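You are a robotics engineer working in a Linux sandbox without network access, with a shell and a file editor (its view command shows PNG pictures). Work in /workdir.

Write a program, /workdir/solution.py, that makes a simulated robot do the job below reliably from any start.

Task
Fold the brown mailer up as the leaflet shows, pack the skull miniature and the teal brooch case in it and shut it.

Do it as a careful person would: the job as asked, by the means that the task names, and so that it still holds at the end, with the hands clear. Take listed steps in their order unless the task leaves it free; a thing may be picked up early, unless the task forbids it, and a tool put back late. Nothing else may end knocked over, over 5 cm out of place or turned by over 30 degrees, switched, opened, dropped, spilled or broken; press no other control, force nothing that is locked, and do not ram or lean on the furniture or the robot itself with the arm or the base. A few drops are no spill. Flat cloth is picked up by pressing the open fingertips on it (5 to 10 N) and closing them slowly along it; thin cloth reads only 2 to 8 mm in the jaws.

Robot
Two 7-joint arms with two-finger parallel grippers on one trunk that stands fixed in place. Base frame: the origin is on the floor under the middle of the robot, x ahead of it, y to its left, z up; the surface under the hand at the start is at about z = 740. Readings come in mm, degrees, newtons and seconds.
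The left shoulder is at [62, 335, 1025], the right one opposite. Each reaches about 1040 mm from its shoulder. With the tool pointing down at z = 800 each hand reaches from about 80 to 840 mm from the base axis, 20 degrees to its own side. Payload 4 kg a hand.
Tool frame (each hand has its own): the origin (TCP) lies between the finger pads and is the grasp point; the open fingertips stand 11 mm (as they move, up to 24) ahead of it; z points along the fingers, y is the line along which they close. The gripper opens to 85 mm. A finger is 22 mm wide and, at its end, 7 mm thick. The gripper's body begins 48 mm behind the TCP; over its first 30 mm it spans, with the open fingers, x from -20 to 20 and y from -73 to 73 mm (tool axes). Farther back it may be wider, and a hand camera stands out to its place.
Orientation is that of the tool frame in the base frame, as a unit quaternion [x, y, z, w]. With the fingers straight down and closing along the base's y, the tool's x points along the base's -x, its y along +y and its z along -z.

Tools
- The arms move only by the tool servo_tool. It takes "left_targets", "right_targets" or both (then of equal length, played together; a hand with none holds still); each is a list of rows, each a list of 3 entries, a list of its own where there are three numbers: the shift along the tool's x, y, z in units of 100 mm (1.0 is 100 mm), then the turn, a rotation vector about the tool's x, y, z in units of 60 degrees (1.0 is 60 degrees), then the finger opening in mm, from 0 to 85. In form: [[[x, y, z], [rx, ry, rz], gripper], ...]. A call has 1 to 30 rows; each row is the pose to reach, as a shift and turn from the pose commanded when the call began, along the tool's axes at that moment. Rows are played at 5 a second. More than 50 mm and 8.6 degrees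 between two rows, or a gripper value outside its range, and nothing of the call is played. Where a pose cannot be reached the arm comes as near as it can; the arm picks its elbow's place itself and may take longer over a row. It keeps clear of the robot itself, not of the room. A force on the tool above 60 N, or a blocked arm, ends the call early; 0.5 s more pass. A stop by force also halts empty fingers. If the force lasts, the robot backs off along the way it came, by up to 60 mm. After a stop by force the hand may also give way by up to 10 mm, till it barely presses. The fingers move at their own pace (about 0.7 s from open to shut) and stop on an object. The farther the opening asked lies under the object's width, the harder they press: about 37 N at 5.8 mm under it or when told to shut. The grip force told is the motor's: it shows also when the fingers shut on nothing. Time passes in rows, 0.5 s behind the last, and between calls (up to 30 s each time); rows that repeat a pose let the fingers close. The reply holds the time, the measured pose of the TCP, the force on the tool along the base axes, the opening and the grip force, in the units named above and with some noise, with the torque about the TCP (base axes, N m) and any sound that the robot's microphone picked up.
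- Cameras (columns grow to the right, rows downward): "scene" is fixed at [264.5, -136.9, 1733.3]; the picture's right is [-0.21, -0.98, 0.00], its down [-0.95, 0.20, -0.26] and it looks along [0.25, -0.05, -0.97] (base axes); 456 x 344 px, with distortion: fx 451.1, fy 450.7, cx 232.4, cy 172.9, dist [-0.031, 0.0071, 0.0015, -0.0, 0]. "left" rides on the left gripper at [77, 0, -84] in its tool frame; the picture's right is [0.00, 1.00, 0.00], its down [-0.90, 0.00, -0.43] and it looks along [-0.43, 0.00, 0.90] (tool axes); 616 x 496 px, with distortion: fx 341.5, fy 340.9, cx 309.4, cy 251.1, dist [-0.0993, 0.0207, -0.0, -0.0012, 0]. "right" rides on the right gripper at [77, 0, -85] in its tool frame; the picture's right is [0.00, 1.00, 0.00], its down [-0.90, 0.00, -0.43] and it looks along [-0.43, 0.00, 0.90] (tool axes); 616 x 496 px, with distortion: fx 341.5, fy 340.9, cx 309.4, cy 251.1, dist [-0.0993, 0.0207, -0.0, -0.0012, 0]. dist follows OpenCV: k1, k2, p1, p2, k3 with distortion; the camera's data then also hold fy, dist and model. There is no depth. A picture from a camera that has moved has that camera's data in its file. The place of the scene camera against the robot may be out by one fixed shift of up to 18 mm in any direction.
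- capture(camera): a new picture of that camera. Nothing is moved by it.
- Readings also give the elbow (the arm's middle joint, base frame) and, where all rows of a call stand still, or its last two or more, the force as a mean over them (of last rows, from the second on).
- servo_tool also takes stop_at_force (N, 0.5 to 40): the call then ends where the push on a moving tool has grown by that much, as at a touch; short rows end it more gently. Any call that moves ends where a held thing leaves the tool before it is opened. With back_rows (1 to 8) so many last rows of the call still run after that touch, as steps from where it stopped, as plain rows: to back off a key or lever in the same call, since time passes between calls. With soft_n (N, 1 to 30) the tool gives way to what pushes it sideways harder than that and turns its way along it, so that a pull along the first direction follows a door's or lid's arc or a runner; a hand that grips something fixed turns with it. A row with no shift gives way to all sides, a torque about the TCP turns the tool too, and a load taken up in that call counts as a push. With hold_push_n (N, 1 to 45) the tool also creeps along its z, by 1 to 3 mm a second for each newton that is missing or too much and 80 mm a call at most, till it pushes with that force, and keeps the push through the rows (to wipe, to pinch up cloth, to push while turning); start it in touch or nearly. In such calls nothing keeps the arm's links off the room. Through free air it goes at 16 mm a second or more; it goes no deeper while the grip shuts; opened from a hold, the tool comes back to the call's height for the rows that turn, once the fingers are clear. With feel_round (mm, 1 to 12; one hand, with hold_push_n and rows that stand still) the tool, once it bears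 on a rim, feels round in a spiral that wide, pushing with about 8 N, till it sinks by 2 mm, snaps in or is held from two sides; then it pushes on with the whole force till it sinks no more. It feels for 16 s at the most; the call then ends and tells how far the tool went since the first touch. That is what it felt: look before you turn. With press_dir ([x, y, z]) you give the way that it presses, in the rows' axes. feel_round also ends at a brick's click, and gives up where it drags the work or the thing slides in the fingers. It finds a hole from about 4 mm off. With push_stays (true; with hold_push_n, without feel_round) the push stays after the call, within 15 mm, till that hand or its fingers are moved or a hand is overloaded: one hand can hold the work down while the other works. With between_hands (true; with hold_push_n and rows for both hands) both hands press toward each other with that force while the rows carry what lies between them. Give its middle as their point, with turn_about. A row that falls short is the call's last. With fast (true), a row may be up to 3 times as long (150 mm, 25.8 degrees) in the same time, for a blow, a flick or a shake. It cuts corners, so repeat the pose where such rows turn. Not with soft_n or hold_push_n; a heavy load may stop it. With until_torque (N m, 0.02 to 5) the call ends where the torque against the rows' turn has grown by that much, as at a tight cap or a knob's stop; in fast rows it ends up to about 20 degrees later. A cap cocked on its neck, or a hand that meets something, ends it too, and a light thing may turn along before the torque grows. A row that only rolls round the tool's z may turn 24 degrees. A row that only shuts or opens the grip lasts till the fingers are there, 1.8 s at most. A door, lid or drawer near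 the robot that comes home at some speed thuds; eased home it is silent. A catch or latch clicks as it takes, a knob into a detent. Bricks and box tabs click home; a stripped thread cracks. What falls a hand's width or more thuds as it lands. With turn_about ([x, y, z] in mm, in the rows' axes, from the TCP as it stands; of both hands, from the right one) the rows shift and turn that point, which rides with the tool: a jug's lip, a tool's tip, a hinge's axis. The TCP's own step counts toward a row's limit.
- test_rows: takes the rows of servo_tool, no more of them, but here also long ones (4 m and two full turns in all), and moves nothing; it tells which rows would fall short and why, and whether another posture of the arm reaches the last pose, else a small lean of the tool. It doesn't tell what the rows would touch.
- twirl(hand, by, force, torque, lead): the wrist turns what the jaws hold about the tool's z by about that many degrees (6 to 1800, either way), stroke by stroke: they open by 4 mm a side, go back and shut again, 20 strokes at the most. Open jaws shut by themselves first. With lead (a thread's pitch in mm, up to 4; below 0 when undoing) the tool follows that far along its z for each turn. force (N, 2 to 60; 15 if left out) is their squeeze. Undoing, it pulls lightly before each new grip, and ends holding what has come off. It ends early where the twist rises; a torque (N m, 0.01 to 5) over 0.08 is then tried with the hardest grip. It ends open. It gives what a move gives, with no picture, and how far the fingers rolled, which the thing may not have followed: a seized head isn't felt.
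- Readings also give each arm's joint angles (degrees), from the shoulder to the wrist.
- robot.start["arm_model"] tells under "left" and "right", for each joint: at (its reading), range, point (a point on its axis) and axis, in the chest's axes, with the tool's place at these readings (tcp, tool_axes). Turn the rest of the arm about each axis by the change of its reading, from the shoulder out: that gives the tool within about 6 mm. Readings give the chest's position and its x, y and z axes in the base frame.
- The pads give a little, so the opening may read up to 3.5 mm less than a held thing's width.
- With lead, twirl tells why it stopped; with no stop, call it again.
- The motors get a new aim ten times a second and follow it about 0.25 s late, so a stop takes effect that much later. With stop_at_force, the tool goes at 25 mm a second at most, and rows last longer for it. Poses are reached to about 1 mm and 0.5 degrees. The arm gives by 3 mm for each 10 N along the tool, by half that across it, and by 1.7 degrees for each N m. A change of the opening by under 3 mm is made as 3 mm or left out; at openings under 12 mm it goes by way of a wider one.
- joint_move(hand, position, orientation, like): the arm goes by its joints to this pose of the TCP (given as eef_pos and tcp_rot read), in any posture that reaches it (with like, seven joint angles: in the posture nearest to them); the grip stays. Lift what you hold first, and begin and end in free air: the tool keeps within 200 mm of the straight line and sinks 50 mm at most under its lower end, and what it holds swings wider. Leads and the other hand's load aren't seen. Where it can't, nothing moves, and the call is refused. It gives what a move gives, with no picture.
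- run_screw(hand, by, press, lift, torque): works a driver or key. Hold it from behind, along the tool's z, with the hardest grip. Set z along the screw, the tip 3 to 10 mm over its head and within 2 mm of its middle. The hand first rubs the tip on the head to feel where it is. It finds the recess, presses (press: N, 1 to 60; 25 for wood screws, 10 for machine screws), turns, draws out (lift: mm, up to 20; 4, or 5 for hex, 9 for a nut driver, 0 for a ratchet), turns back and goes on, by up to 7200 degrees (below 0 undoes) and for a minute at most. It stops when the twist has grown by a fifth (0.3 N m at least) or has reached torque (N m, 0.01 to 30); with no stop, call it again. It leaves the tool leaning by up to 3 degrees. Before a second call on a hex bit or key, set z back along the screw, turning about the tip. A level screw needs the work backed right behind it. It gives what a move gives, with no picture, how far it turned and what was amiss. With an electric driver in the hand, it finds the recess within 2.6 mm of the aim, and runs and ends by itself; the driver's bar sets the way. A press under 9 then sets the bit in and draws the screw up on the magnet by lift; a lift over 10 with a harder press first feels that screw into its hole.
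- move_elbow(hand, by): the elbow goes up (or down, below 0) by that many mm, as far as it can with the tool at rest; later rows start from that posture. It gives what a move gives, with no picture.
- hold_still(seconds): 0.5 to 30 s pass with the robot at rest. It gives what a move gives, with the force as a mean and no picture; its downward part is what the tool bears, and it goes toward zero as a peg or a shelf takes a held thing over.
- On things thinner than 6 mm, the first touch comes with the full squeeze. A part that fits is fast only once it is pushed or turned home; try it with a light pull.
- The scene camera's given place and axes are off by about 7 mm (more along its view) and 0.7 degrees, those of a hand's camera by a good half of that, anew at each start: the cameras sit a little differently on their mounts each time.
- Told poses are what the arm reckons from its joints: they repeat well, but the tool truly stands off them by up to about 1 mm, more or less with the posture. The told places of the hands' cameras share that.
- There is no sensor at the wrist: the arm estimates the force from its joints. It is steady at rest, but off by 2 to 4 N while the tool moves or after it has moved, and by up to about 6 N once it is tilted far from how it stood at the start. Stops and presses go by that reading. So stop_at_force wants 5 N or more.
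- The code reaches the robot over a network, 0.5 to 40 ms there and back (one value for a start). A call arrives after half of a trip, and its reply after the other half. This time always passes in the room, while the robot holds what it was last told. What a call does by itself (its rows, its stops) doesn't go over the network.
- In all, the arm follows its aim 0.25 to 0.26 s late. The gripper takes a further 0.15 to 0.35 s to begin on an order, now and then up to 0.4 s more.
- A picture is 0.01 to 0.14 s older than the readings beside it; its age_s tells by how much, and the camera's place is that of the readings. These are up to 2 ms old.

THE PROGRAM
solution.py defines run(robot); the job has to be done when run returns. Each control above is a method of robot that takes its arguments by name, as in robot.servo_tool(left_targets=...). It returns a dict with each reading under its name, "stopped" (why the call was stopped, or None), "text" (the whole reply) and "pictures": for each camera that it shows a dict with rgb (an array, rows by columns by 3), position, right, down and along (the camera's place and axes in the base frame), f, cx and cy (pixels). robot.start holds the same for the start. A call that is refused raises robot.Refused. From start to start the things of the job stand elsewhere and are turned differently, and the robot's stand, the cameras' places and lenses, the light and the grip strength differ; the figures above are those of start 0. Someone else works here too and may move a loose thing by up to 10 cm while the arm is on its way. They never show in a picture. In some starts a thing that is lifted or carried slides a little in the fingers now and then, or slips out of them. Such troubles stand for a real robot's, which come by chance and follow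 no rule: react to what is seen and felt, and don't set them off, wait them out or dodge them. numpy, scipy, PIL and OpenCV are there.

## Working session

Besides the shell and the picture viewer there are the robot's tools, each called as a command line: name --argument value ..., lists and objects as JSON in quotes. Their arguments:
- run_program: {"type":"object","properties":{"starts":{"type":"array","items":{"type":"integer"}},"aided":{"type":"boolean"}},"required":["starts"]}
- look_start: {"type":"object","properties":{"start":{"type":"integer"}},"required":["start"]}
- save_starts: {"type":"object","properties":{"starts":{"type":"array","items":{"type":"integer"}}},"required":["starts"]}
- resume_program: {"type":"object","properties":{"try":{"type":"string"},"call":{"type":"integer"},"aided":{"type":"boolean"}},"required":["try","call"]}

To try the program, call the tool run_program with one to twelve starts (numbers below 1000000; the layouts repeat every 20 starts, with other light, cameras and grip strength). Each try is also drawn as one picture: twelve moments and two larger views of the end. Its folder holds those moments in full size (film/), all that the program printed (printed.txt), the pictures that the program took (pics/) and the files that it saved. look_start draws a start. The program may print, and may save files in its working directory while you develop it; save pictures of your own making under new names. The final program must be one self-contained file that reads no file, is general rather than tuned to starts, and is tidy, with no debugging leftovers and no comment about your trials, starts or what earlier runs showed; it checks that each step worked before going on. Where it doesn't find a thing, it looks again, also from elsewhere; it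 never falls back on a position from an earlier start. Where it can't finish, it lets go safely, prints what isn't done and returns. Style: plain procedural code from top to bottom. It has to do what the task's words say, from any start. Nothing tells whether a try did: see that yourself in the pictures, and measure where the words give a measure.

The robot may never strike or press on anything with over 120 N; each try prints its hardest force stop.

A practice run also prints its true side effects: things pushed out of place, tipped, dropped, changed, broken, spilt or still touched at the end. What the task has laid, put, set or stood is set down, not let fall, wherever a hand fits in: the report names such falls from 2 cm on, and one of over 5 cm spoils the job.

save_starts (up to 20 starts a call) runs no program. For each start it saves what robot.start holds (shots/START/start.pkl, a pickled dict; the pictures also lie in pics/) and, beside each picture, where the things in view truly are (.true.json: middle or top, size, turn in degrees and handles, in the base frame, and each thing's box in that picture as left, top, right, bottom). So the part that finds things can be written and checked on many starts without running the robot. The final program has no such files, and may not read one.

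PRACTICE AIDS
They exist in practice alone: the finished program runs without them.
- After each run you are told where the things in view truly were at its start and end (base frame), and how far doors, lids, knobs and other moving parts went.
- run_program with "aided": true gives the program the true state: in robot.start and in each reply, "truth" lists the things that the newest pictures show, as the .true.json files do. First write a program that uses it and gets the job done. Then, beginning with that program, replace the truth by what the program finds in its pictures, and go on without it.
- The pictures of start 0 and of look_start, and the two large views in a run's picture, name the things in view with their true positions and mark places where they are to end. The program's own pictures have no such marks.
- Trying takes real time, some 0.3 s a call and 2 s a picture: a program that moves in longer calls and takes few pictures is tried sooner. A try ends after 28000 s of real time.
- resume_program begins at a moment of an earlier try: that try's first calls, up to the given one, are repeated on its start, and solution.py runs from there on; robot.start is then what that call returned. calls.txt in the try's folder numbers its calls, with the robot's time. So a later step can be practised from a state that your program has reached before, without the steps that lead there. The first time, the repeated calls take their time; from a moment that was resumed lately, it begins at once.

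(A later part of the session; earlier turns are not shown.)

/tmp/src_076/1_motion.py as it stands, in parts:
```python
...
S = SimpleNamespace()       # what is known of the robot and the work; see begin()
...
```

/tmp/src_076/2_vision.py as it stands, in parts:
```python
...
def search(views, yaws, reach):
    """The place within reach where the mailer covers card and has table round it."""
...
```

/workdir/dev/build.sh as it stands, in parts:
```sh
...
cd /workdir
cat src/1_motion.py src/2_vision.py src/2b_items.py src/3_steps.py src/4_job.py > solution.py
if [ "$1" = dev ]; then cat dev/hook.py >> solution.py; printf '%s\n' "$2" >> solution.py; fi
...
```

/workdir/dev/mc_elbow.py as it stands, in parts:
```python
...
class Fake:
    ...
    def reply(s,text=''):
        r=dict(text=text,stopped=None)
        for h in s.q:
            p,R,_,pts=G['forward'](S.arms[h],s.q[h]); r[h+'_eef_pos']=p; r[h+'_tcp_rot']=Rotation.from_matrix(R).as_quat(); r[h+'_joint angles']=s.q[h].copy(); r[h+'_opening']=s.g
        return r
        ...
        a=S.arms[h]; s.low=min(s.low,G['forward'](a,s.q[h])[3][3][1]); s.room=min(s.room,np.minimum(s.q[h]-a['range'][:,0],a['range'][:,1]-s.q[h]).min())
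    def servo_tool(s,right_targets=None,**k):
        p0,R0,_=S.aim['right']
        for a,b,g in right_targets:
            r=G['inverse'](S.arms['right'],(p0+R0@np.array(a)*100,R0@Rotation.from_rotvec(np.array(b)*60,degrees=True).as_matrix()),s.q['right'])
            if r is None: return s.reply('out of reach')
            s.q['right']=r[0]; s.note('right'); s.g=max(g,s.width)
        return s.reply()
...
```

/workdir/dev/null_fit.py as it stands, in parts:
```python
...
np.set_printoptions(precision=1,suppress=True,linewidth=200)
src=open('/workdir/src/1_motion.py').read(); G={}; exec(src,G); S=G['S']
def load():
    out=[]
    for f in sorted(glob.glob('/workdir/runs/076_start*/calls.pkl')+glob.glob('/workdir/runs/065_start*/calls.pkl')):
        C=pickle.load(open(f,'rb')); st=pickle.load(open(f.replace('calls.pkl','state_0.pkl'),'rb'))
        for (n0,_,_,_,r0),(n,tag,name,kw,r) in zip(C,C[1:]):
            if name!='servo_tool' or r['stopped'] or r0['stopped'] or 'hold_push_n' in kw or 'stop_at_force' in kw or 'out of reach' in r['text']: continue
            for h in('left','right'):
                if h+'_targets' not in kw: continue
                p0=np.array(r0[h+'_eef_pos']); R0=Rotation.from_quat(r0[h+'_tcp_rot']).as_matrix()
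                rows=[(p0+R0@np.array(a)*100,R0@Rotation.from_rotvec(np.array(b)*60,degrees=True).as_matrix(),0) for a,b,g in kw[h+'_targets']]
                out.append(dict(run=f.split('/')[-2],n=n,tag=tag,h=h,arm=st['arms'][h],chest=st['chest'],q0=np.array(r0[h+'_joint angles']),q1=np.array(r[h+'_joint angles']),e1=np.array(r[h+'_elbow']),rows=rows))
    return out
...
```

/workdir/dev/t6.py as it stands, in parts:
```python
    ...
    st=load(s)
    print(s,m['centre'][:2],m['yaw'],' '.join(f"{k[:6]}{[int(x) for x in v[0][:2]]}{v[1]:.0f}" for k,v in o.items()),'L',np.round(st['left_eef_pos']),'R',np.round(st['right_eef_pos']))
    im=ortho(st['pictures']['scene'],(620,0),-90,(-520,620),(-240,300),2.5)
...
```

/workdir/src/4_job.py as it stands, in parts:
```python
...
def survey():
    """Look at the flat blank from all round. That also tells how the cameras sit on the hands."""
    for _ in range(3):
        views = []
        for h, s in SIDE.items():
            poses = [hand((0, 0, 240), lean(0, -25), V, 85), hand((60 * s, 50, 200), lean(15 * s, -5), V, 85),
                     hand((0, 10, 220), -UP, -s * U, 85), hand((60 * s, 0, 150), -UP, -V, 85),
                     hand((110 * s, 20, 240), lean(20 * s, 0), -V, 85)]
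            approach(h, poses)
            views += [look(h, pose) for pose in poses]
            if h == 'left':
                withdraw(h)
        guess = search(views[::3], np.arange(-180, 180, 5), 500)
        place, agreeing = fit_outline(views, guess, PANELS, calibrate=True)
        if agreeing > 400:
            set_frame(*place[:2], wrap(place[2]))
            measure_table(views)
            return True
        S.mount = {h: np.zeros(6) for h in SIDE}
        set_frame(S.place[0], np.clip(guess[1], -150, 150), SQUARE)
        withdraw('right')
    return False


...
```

```bash
cd /workdir; python - <<'E'
import pickle,glob,numpy as np,re
for f in sorted(glob.glob('runs/077_start*/calls.pkl')):
    C=pickle.load(open(f,'rb')); log=open(f.replace('calls.pkl','log.txt')).read()
    lane=float(re.search(r'lane (\S+)',log).group(1))
    e=min((r['right_elbow'][1],n) for n,tag,name,kw,r in C if tag.startswith('make'))
    print(f.split('/')[1],'lane',lane,e,'margin',round(e[0]-lane+555),'LEANT' if 'leant' in log else '', repr(open(f.replace('calls.pkl','printed.txt')).read()[:200]))
E
cat src/3_steps.py
```

```text
077_start30916 lane -34.0 (-425.2, 41) margin 164  ''
077_start44 lane 66.0 (-344.1, 48) margin 145  ''
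077_start45 lane 70.0 (-381.1, 26) margin 104  ''
077_start46 lane -34.0 (-387.0, 29) margin 202  ''
077_start47 lane 80.0 (-382.0, 41) margin 93  ''
077_start49 lane 80.0 (-344.1, 41) margin 131  ''
077_start52 lane 66.0 (-443.0, 24) margin 46  ''
077_start54 lane -34.0 (-392.0, 28) margin 197  ''
077_start56 lane -34.0 (-444.0, 42) margin 145  ''
077_start58 lane 66.0 (-370.1, 41) margin 119  ''
077_start62 lane 80.0 (-370.9, 41) margin 104  ''
077_start71 lane 66.0 (-317.0, 28) margin 172  ''


# ---------------------------------------------------------------- folding

def plan_slide(goal):
    """The next stretch of the flat blank's way, and the two notches (u, v) that steer it."""
    def about_middle(place, sign):
        return np.r_[place[:2] + sign * (turn(UP, place[2]) @ (52 * V))[:2], place[2]]

    def spread(pair, place):
        return abs((turn(UP, place[2]) @ np.r_[np.subtract(*pair), 0])[1])

    first = about_middle(S.place, 1)
    way = about_middle(goal, 1) - first
    way[2] = wrap(way[2])
    if abs(way[2]) < 3 + min(7, abs(way[0]) / 4):
        pairs = [[(u, np.copysign(52.5, -way[0])) for u in (-125.5, 125.5)]]
    else:
        s = np.sign(way[2])
        pairs = [[(-125.5 * s, 52.5), (125.5 * s, -52.5)], [(67 * s, 208.9), (-125.5 * s, -52.5)]]
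        way[0] += interp(abs(way[2]), [25, 50, 60], [0, 30, -25])
        way[2] = np.clip(way[2], -50, 50)
        way[:2] *= min(1, 1.2 * abs(way[2]) / max(1, np.linalg.norm(way[:2])))
    count = int(np.abs(way / (15, 15, 5)).max()) + 2
    route = [about_middle(place, -1) for place in np.linspace(first, first + way, count)]
    pair = max(pairs, key=lambda p: min(230, *(spread(p, place) for place in route)) - 500 * (spread(p, S.place) < 130))
    return list(takewhile(lambda place: spread(pair, place) > 130, route)), pair


def slide_blank(route, notches):
    """Steer the blank over the table between two fingertips set in its notches."""
    def in_notch(place, notch, camera, gap=0.0):
        axes = turn(UP, place[2])
        point = np.r_[place[:2], S.table] + axes @ (*notch, 0)
        tool = tool_axes([interp(point[0], [680, 740], [0, 0.14]), 0, -1], camera)
        for normal, extra in (*zip((axes[:, :2] * np.sign(notch)).T, (gap, gap)), (UP, 0)):
            point = point + normal * (np.abs(tool.T @ normal) @ (11, 7, 0) + extra)
        return point - tool[:, 2] * tip_length(0), tool, 0

    ways = {}
    notches = sorted(notches, key=lambda notch: in_notch(route[0], notch, U)[0][1])
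    for h, notch in zip(('right', 'left'), notches):
        camera = -SIDE[h] * U
        beside = in_notch(route[0], notch, camera, 6)
        way = [beside] + [in_notch(place, notch, camera) for place in route]
        approach(h, [shifted(beside, 25 * UP)] + way)
        move({h: [shifted(beside, 5 * UP)]})
        height = -0.5
        if move({h: [shifted(beside, -5 * UP)]}, mm=2, stop_at_force=6):
            height = np.clip(measured(h)[0][2] - beside[0][2] - 0.5, -1.5, 0.5)
        away = in_notch(route[-1], notch, camera, 4)
        ways[h] = [shifted(pose, height * UP) for pose in way] + [shifted(away, 3 * UP), shifted(away, 40 * UP)]
    move({h: way[:2] for h, way in ways.items()}, mm=4)
    move({h: way[2:] for h, way in ways.items()}, mm=10)
    set_frame(*route[-1][:2], wrap(route[-1][2]))


def on_wall(v, angle, u, r):
    """Point on the outer face of the front (v = -1) or back (v = 1) wall, r from its crease."""
    return np.array([u, v * (DEPTH + r * cos(angle) + 1.4 * sin(angle)),
                     1.4 + r * sin(angle) - 1.4 * cos(angle)])


def way_round_edge():
    """Down past the edge of the front wall, where that overhangs the table."""
    return [leading((33, v, w), lean(-12, tilt), -V, V) for v, w, tilt in ((-128, 50, -22), (-124, -19, -30))]


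def start_back_wall():
    """Hold the back wall down and lift the rest of the blank by its overhanging front edge."""
    def under(angle, r, crease):
        point = on_wall(-1, angle, interp(angle, [10, 70], [30, 50]), r) + (DEPTH + crease) * V
        z = lean(interp(angle, [10, 70], [-20, 15]), interp(angle, [15, 80], [-46, -5]))
        return leading(point, z, -V, V)

    hold = hand((-35, 82, CARD), lean(0, 20), V, 60)
    approach('left', [shifted(hold, 80 * UP), hold])
    hold_down('left', hold, 20)
    way_in = way_round_edge() + [under(-22, 48, -DEPTH)]
    lift = [under(a, 146, DEPTH) for a in span(-1, 97, 5)]
    way_out = [under(a, 146, DEPTH) for a in span(97, 35, 9)] + [under(35, 200, DEPTH)]
    way_out.append(hand((170, -50, 190), lean(10, -10), -V))
    approach('right', way_in + lift + way_out)
    move({'right': way_in})
    move({'right': lift}, mm=14)
    move({'right': way_out}, mm=25)
    move({'left': [shifted(S.aim['left'], (0, 10, 40)), shifted(S.aim['left'], (-30, 0, 160))]}, mm=25)
    S.headroom = 250


def hold_flap():
    """Tip the floor down on the table again by its right flap, and hold it there."""
    z = lean(14, 0)
    tip = [hand((176, DEPTH - 60 * cos(a), CARD + 7 + 60 * sin(a)), z, U) for a in span(60, 0, 6)]
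    hold = hand((176, 0, CARD), z, U, 54)
    approach('right', [shifted(tip[0], 40 * UP)] + tip + [hold])
    move({'right': tip}, mm=8)
    jaws('right', 54)
    hold_down('right', hold, 20)


def crease_back_wall():
    """Fold the back wall right over and press it, so that it springs back to upright."""
    def behind(angle):
        point = on_wall(1, angle, interp(angle, [105, 130], [-95, -10]), interp(angle, [105, 130], [113, 56]))
        return leading(point, lean(interp(angle, [95, 130], [-48, -4]), 0), V, -V)

    way_in = [hand((-190, 160, 70), lean(-48, 0), V), behind(20)]
    fold = [behind(a) for a in span(20, 145, 5)]
    approach('left', way_in + fold)
    move({'left': way_in})
    move({'left': fold}, mm=14)
    move({'left': [shifted(S.aim['left'], -10 * min(1, k / 14) * V) for k in range(1, 25)]},
         **pressing_down('left', 45))
    move({'left': [behind(a) for a in span(157, 85, 8)] + [hand((-190, 130, 130), lean(-48, 0), V)]}, mm=20)


def crease_front_wall():
    """The same for the front wall, which overhangs the table's edge."""
    def before(angle, r):
        z = lean(interp(angle, [10, 90], [-15, 25]), interp(angle, [20, 80], [-45, -4]))
        return leading(on_wall(-1, angle, interp(angle, [20, 90], [35, 55]), r), z, -V, V)

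    z = lean(0, -13)
    hold = hand((-55, 18, CARD), z, -V, 70)
    way_in = [hand((-55, -60, 70), z, -V, 70), hand((-55, 8, 45), z, -V, 70), shifted(hold, 35 * UP)]
    approach('left', way_in + [hold])
    move({'left': way_in})
    hold_down('left', hold, 25)
    way_in = [hand((100, -160, 150), lean(0, -10), -V)] + way_round_edge() + [before(-20, 50)]
    fold = [before(a, interp(a, [90, 135], [49, 53])) for a in span(-20, 145, 7)]
    way_out = [before(a, 52) for a in (160, 140, 120, 100, 80)] + [before(80, 90), hand((190, -60, 170), -UP, -V)]
    approach('right', way_in + fold + way_out)
    move({'right': way_in})
    move({'right': fold}, mm=10)
    move({'right': [shifted(S.aim['right'], 9 * min(1, k / 12) * V) for k in range(1, 20)]},
         **pressing_down('right', 45))
    move({'right': way_out})
    move({'left': [shifted(S.aim['left'], (0, -22, 75)), shifted(S.aim['left'], (-110, -70, 130))]})


def front_grip(h, w, opening):
    return hand((50 * SIDE[h], -DEPTH, w), lean(12 * SIDE[h], 0), SIDE[h] * U, opening)


def hold_front(h):
    """Pinch the front wall, to keep the mailer still for the other hand."""
    if S.holder == h and S.reply[h + '_opening'] > CARD / 3:
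        return
    release_front()
    way = [shifted(front_grip(h, 80, 36), (10 * SIDE[h], -4, 0)), front_grip(h, 25, 36)]
    approach(h, way)
    move({h: way})
    move({h: [front_grip(h, 25, 0)] * 4}, mm=6)
    if S.reply[h + '_opening'] < CARD / 3:
        raise Trouble('the fingers missed the front wall')
    S.holder, S.angles['front wall'] = h, 90


def release_front():
    h, S.holder = S.holder, None
    if h:
        jaws(h, 30)
        move({h: [shifted(S.aim[h], (8 * SIDE[h], 0, 60)), shifted(S.aim[h], (120 * SIDE[h], -20, 150))]})


def push_back(goal):
    """Carry the mailer by its front wall from the table's edge to where it is finished."""
    hold_front('right')
    move({'right': [front_grip('right', 28, 0)]})
    set_frame(*goal)
    move({'right': [front_grip('right', 28, 0), front_grip('right', 25, 0)]}, mm=15)


def ear_sweep(s, v):
    """Shut fingers take an ear from behind and fold it flat against its wall."""
    z = lean(55 * s, 9) if v > 0 else lean(35 * s, -6)
    path = [hand((101 * s, 105 * v, 24), z, -V), hand((101 * s, 92 * v, 24), z, -V)]
    for b in span(-12, 174, 10):
        if v > 0:
            z = lean(s * interp(b, [30, 70, 110], [55, 46, 28]), interp(b, [-12, 30, 70, 110], [9, 0, -15, -28]))
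            height = interp(b, [40, 105, 150], [21, 28, 17])     # rising lifts the ear over the slot
        else:
            z = lean(s * interp(b, [0, 60], [35, 22]), interp(b, [100, 160], [-6, 2]))
            height = 23
        along, outward = s * cos(b) * U - v * sin(b) * V, s * sin(b) * U + v * cos(b) * V
        crease = np.array([80 * s, DEPTH * v, 1.4 + height])
        path.append(against(crease + interp(b, [-12, 10, 60], [30, 35, 32]) * along + 1.4 * outward, outward, z, -V))
    return path


def fold_ears(h):
    s = SIDE[h]
    back, front = ear_sweep(s, 1), ear_sweep(s, -1)
    way_in = [shifted(back[0], (70 * s, -20, 110)), shifted(back[0], (45 * s, 0, 35)), back[0]]
    across = [shifted(back[-1], -28 * V), hand((42 * s, -2, 22), lean(22 * s, -20), -V),
              hand((60 * s, -25, 100), lean(22 * s, -15), -V), shifted(front[0], (20 * s, 0, 80)), front[0]]
    way_out = [shifted(front[-1], (-8 * s, 14, 0)), hand((42 * s, -16, 30), lean(15 * s, -4), -V),
               hand((50 * s, -25, 95), lean(15 * s, -6), -V), hand((170 * s, -40, 130), lean(25 * s, -6), -V)]
    approach(h, way_in + back + across + front + way_out)
    move({h: way_in})
    move({h: back}, mm=10)
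    move({h: across})
    move({h: front}, mm=10)
    move({h: way_out})


def raise_back_wall(h):
    """Push the back wall a little past upright, by the lid's wing."""
    s = SIDE[h]
    push = [against(on_wall(1, a, 92 * s, 113), sin(a) * V - cos(a) * UP, lean(52 * s, 15), -V)
            for a in span(68, 97, 5)]
    way_in = [shifted(push[0], (80 * s, 10, 0)), push[0]]
    approach(h, way_in + push)
    move({h: way_in})
    move({h: push}, mm=10)
    move({h: push[::-1] + way_in[:1]})


def roll_side(h, creased):
    """Raise a side wall and roll it over the ears. The other hand tips the mailer to let a finger under."""
    s, holder = SIDE[h], OTHER[h]

    def finger(which, point, tilt, opening, back=0):
        """Pose with the inner (1) or outer (-1) fingertip at a point (u, w)."""
        z = lean(s * tilt, 0)
        inward = np.sign(tool_axes(z, -V)[:, 1] @ (-s * U))
        return hand((s * point[0], -7, point[1]), z, -V, opening, which * inward * (opening / 2 + back) * V)

    def on_flap(crease, angle, r):
        return np.add(crease, (r * cos(angle) + 1.4 * sin(angle), r * sin(angle) - 1.4 * cos(angle)))

    if creased:
        up = [finger(-1, on_flap((83.2, 1.4), a, interp(a, [60, 88], [48, 55])), 55, 0) for a in span(20, 88, 5)]
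        over = [finger(-1, (85, w), tilt, opening)
                for w, tilt, opening in ((56, 55, 20), (53, 55, 40), (51, 50, 52), (49, 15, 52))]
    else:
        up = [finger(1, on_flap((83.2, 1.4 + interp(a, [0, 20], [10, 0])), a, 103), interp(a, [30, 88], [48, 25]), 0, 7)
              for a in span(5, 88, 5)]
        over = [finger(1, on_flap((83.2, 59.5), 90 + a, 45), interp(a, [0, 80], [25, 3]),
                       interp(a, [0, 80], [0, 62]), 7) for a in span(7, 90, 7)]
    for a in span(6.6, 66, 7):
        point = on_flap((76.3, 59.5), 180 + a, interp(a, [0, 50], [38, 50]))
        over.append(finger(1, point, interp(a, [0, 45], [3, 0]), 84.6 + interp(a, [0, 45, 66], [16, 6, 1]) - point[0]))
    beside = shifted(up[0], (35 * s, 0, 4))
    approach(h, [shifted(beside, 60 * UP), beside] + up + over)

    level, pivot = S.aim[holder], 205 if h == 'right' else 85
    tipped = turned(level, (-s * pivot, 0, 0), V, -s * np.degrees(42 / (pivot + 200)))
    move({h: [beside], holder: [level if creased else shifted(tipped, -UP)]}, mm=15)
    move({h: [up[0]]}, mm=15)
    move({holder: [level]}, mm=8)
    if measured(holder)[0][2] > level[0][2] + 5:
        raise Trouble('the mailer slid in the fingers')
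    move({h: up}, mm=12)
    move({h: over}, mm=8)


def seat_tab(h):
    """Squeeze the rolled wall shut, wipe its tab down into the slot and press it home. True if it clicked."""
    def astride(u, w, opening):
        return hand((SIDE[h] * u, -7, w), -UP, -V, opening)

    clicks = S.clicks
    for w, grip in ((15, 7), (17, 5), (12, 7)):
        squeeze = [astride(84.6 - max(g, 9.7) / 2, w, g) for g in (24, 24, 20, 20, 16, 16, 12, 12, *[grip] * 5)]
        move({h: squeeze})
        move({h: [astride(79.8, 4, grip)] * 3}, mm=2)
        move({h: [astride(80, 7, 13)] * 3})
        if S.clicks > clicks:
            break
    move({h: [astride(80, 7, 34)] * 2 + [astride(80, 75, 34), astride(78, 72, 0)]})
    jaws(h, 0)
    move({h: [astride(78, 52, 0)]}, mm=2)
    move({h: [astride(78, 85, 0), shifted(astride(170, 120, 0), -23 * V)]})
    return S.clicks > clicks


# ---------------------------------------------------------------- shutting

def crease_wing(h):
    """Fold a wing against the lid; the jaws end shut on both."""
    s = SIDE[h]
    z = lean(72 * s, 0)
    forward_finger = np.sign(tool_axes(z, UP)[:, 1] @ -V)
    fold = []
    for b in span(-15, 165, 10):
        u = 71.5 + 37 * cos(b) + 1.4 * sin(b) + interp(b, [0, 60, 120, 160], [-6, 3, 3, 0])
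        v = DEPTH - 37 * sin(b) + 1.4 * cos(b)
        opening = interp(b, [-15, 60], [30, 48]) if b < 90 else interp(b, [140, 165], [58, 55]) - v
        offset = forward_finger * (opening / 2 + interp(b, [75, 105], [7, 0])) * V
        fold.append(hand((s * u, v, 119), z, UP, opening, offset))
    way_in = [shifted(fold[0], (90 * s, 15, 20)), shifted(fold[0], 12 * V), fold[0]]
    approach(h, way_in + fold)
    move({h: way_in})
    move({h: fold + [hand((36 * s, 50, 119), z, UP)] * 3}, mm=10)
    if S.reply[h + '_opening'] < 1.6 * CARD:
        raise Trouble('the fingers missed the wing')


def release_wing(h):
    s = SIDE[h]
    z = lean(72 * s, 0)
    move({h: [hand((40 * s, 42, 119), z, UP, 40), hand((85 * s, 38, 119), z, UP, 48)]}, mm=10)
    move({h: [hand((200 * s, 38, 160), z, UP, 48)]})


def crease_tuck_flap(h):
    s = SIDE[h]
    fold = []
    for a in span(-15, 112, 10):
        normal = cos(a) * V + sin(a) * UP
        point = np.array([25 * s, DEPTH - 35 * sin(a), 158.8 + 35 * cos(a)]) + 1.4 * normal
        fold.append(against(point, normal, lean(8 * s, 0), -V))
    way_in = [shifted(fold[0], (40 * s, -20, 70)), shifted(fold[0], (0, 10, 50)), fold[0]]
    way_out = [shifted(fold[-1], (0, -20, 20)), shifted(fold[-1], (30 * s, -35, 90))]
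    approach(h, way_in + fold + way_out)
    move({h: way_in})
    move({h: fold}, mm=10)
    move({h: way_out})


def hold_side(h):
    """Press on top of a side wall from outside, clear of the lid's way."""
    s = SIDE[h]
    hold = hand((82 * s, 0, 61), lean(80 * s, 0), UP, 60, -11 * U)
    approach(h, [shifted(hold, (90 * s, 0, 90)), hold])
    move({h: [shifted(hold, 35 * UP)]})
    hold_down(h, hold, 22)


def lid_points(lid, flap, on_lid, on_flap):
    """Points on the outside of the lid and of the tuck flap, so far from the crease between them."""
    along = [np.array([0, -sin(a), cos(a)]) for a in (lid, lid + flap)]
    outward = [np.array([0, cos(a), sin(a)]) for a in (lid, lid + flap)]
    crease = np.array([0, DEPTH, 59.4]) + 99.4 * along[0]
    return crease - on_lid * along[0] + 1.4 * outward[0], crease + on_flap * along[1] + 1.4 * outward[1]


def shut_lid(h):
    """With one finger on the lid and one on the tuck flap, bend the flap in and lower the lid.

    True if nothing kept the fingers from going all the way down.
    """
    def pinch(lid, flap, on_lid, on_flap):
        rear, front = lid_points(lid, flap, on_lid, on_flap)
        return hand((rear + front) / 2, np.cross(rear - front, U), camera, np.linalg.norm(rear - front))

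    def press(lid, opening, tilt):
        across = turn(U, tilt) @ V
        return hand(lid_points(lid, 90, 26, 0)[0] - across * opening / 2, np.cross(across, U), camera, opening)

    camera = SIDE[h] * U
    lower = [hand(lid_points(a, interp(a, [0, 45], [62, 68]), 18, 35)[1] + 23 * V, -UP, camera, 46)
             for a in span(-10, 40, 5)]
    bend = [pinch(*row) for row in np.linspace((45, 68, 18, 35), (51, 112, 28, 27), 7)] + [pinch(54, 121, 28, 26)]
    enter = [pinch(*row) for row in np.linspace((58, 122, 28, 26), (70, 115, 28, 24), 4)]
    home = [press(73, 45, 10)] + [press(lid, 56, 0) for lid in (75, 80, 85, 90, 93)]
    approach(h, [shifted(lower[0], 30 * UP)] + lower + bend + enter + home)
    move({h: lower}, mm=8)
    move({h: bend + bend[-1:] * 4}, mm=4)       # the jaws lag, and the flap must be bent before it meets the wall
    move({h: enter + home}, mm=4)
    down = measured(h)[0][2] < home[-1][0][2] + 4
    move({h: [shifted(S.aim[h], 100 * UP)]})
    return down
```

```bash
cd /workdir; cat > /tmp/first.py <<'E'
import pickle,glob,numpy as np,re,sys
from scipy.spatial.transform import Rotation
np.set_printoptions(precision=0,suppress=True,linewidth=200)
src=open('/workdir/src/1_motion.py').read(); G={}; exec(src,G); S=G['S']
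seen=set(); out=[]
for f in sorted(glob.glob('/workdir/runs/0[5-7]*_start*/calls.pkl'))[::-1]:
    st=int(f.split('start')[1].split('/')[0])
    if st in seen: continue
    try: s0=pickle.load(open(f.replace('calls.pkl','state_0.pkl'),'rb'))
    except Exception: continue
    C=pickle.load(open(f,'rb')); log=open(f.replace('calls.pkl','log.txt')).read(); lane=re.search(r'lane (\S+)',log)
    if not lane or not C[0][1].startswith('find'): continue
    seen.add(st); lane=float(lane.group(1)); S.chest=s0['chest']; arm=s0['arms']['right']; low=(0,0); kinds=[]
    for (n0,_,_,_,r0),(n,tag,name,kw,r) in zip(C,C[1:]):
        if not tag.startswith('find'): break
        q=np.array(r0['right_joint angles'])
        if 'right_targets' in kw:
            p0=np.array(r0['right_eef_pos']); R0=Rotation.from_quat(r0['right_tcp_rot']).as_matrix(); kinds.append('s')
            for a,b,g in kw['right_targets']:
                res=G['inverse'](arm,(p0+R0@np.array(a)*100,R0@Rotation.from_rotvec(np.array(b)*60,degrees=True).as_matrix()),q)
                if res is None: break
                q,e=res; low=min(low,(e[1],n))
            low=min(low,(r['right_elbow'][1],n))
        elif kw.get('hand')=='right':
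            kinds.append('J')
            for qq in np.linspace(q,r['right_joint angles'],10): low=min(low,(G['forward'](arm,qq)[3][3][1],n))
    e0=C[0][4]['right_elbow']
    out.append((round(low[0]-lane+555),st,st%20,lane,np.array(e0),np.array(C[0][4]['right_eef_pos']),round(low[0]),low[1],''.join(kinds)))
for o in sorted(out,key=lambda o:o[0])[:24]: print(*o)
print(len(out))
E
python /tmp/first.py
```

```text
1 71 11 66.0 [ 240. -482. 1374.] [ 472. -270. 1053.] -488 13 sJJsssss
7 36513 13 66.0 [ 275. -482. 1353.] [ 539. -321.  984.] -482 13 sJJsssss
14 5 5 66.0 [ 231. -465. 1385.] [ 474. -266. 1073.] -475 13 sJJsssss
18 65 5 66.0 [ 316. -469. 1328.] [ 562. -278.  978.] -471 13 sJJsssss
21 44 4 66.0 [ 244. -454. 1383.] [ 482. -250. 1065.] -468 13 sJJsssss
27 38717 17 66.0 [ 263. -462. 1369.] [ 527. -311.  980.] -462 13 sJJsssss
32 35411 11 66.0 [ 290. -458. 1353.] [ 560. -308.  980.] -457 13 sJJsssss
46 7 7 80.0 [ 248. -425. 1389.] [ 494. -228. 1068.] -429 22 ssssss
49 50 10 66.0 [ 254. -440. 1382.] [ 485. -245.  987.] -440 13 ssssss
50 49 9 80.0 [ 195. -425. 1412.] [ 468. -274. 1063.] -425 13 ssssss
51 75 15 66.0 [ 245. -438. 1387.] [ 488. -238. 1062.] -438 13 ssssss
52 57 17 66.0 [ 259. -436. 1380.] [ 518. -266. 1016.] -437 13 ssssss
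54 47 7 80.0 [ 207. -421. 1408.] [ 474. -264. 1048.] -421 13 ssssss
54 67 7 80.0 [ 257. -419. 1386.] [ 496. -222. 1021.] -421 22 ssssss
55 39819 19 66.0 [ 266. -434. 1377.] [ 518. -260.  998.] -434 13 ssssss
55 2 2 80.0 [ 211. -420. 1407.] [ 477. -261. 1044.] -420 22 ssssss
56 37615 15 70.0 [ 185. -429. 1414.] [ 460. -289. 1047.] -429 13 ssssss
56 78 18 70.0 [ 184. -429. 1415.] [ 460. -289. 1048.] -429 13 ssssss
56 12 12 70.0 [ 192. -429. 1412.] [ 464. -284. 1037.] -429 13 ssssss
58 52 12 66.0 [ 170. -367. 1429.] [ 422. -183. 1077.] -431 22 ssssss
59 45 5 70.0 [ 211. -425. 1406.] [ 472. -270. 1017.] -426 13 ssssss
60 48 8 66.0 [ 201. -428. 1409.] [ 467. -278. 1025.] -429 13 ssssss
67 33202 2 80.0 [ 272. -386. 1384.] [ 510. -189. 1014.] -408 22 ssssss
75 62 2 80.0 [ 266. -367. 1390.] [ 513. -178. 1038.] -400 22 ssssss
37
```

```bash
cd /workdir; python - <<'E'
p='src/4_job.py'; s=open(p).read()
s=s.replace('''    """Look at the flat blank from all round. That also tells how the cameras sit on the hands."""
''','''    """Look at the flat blank from all round. That also tells how the cameras sit on the hands."""
    if S.reply['right_elbow'][1] < -400:        # raising the elbow brings it in from the wall
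        S.reply = S.robot.move_elbow(hand='right', by=100)
''')
open(p,'w').write(s)
E
dev/build.sh dev "STOP='fold the back wall'"
```

```text
(no output)
```

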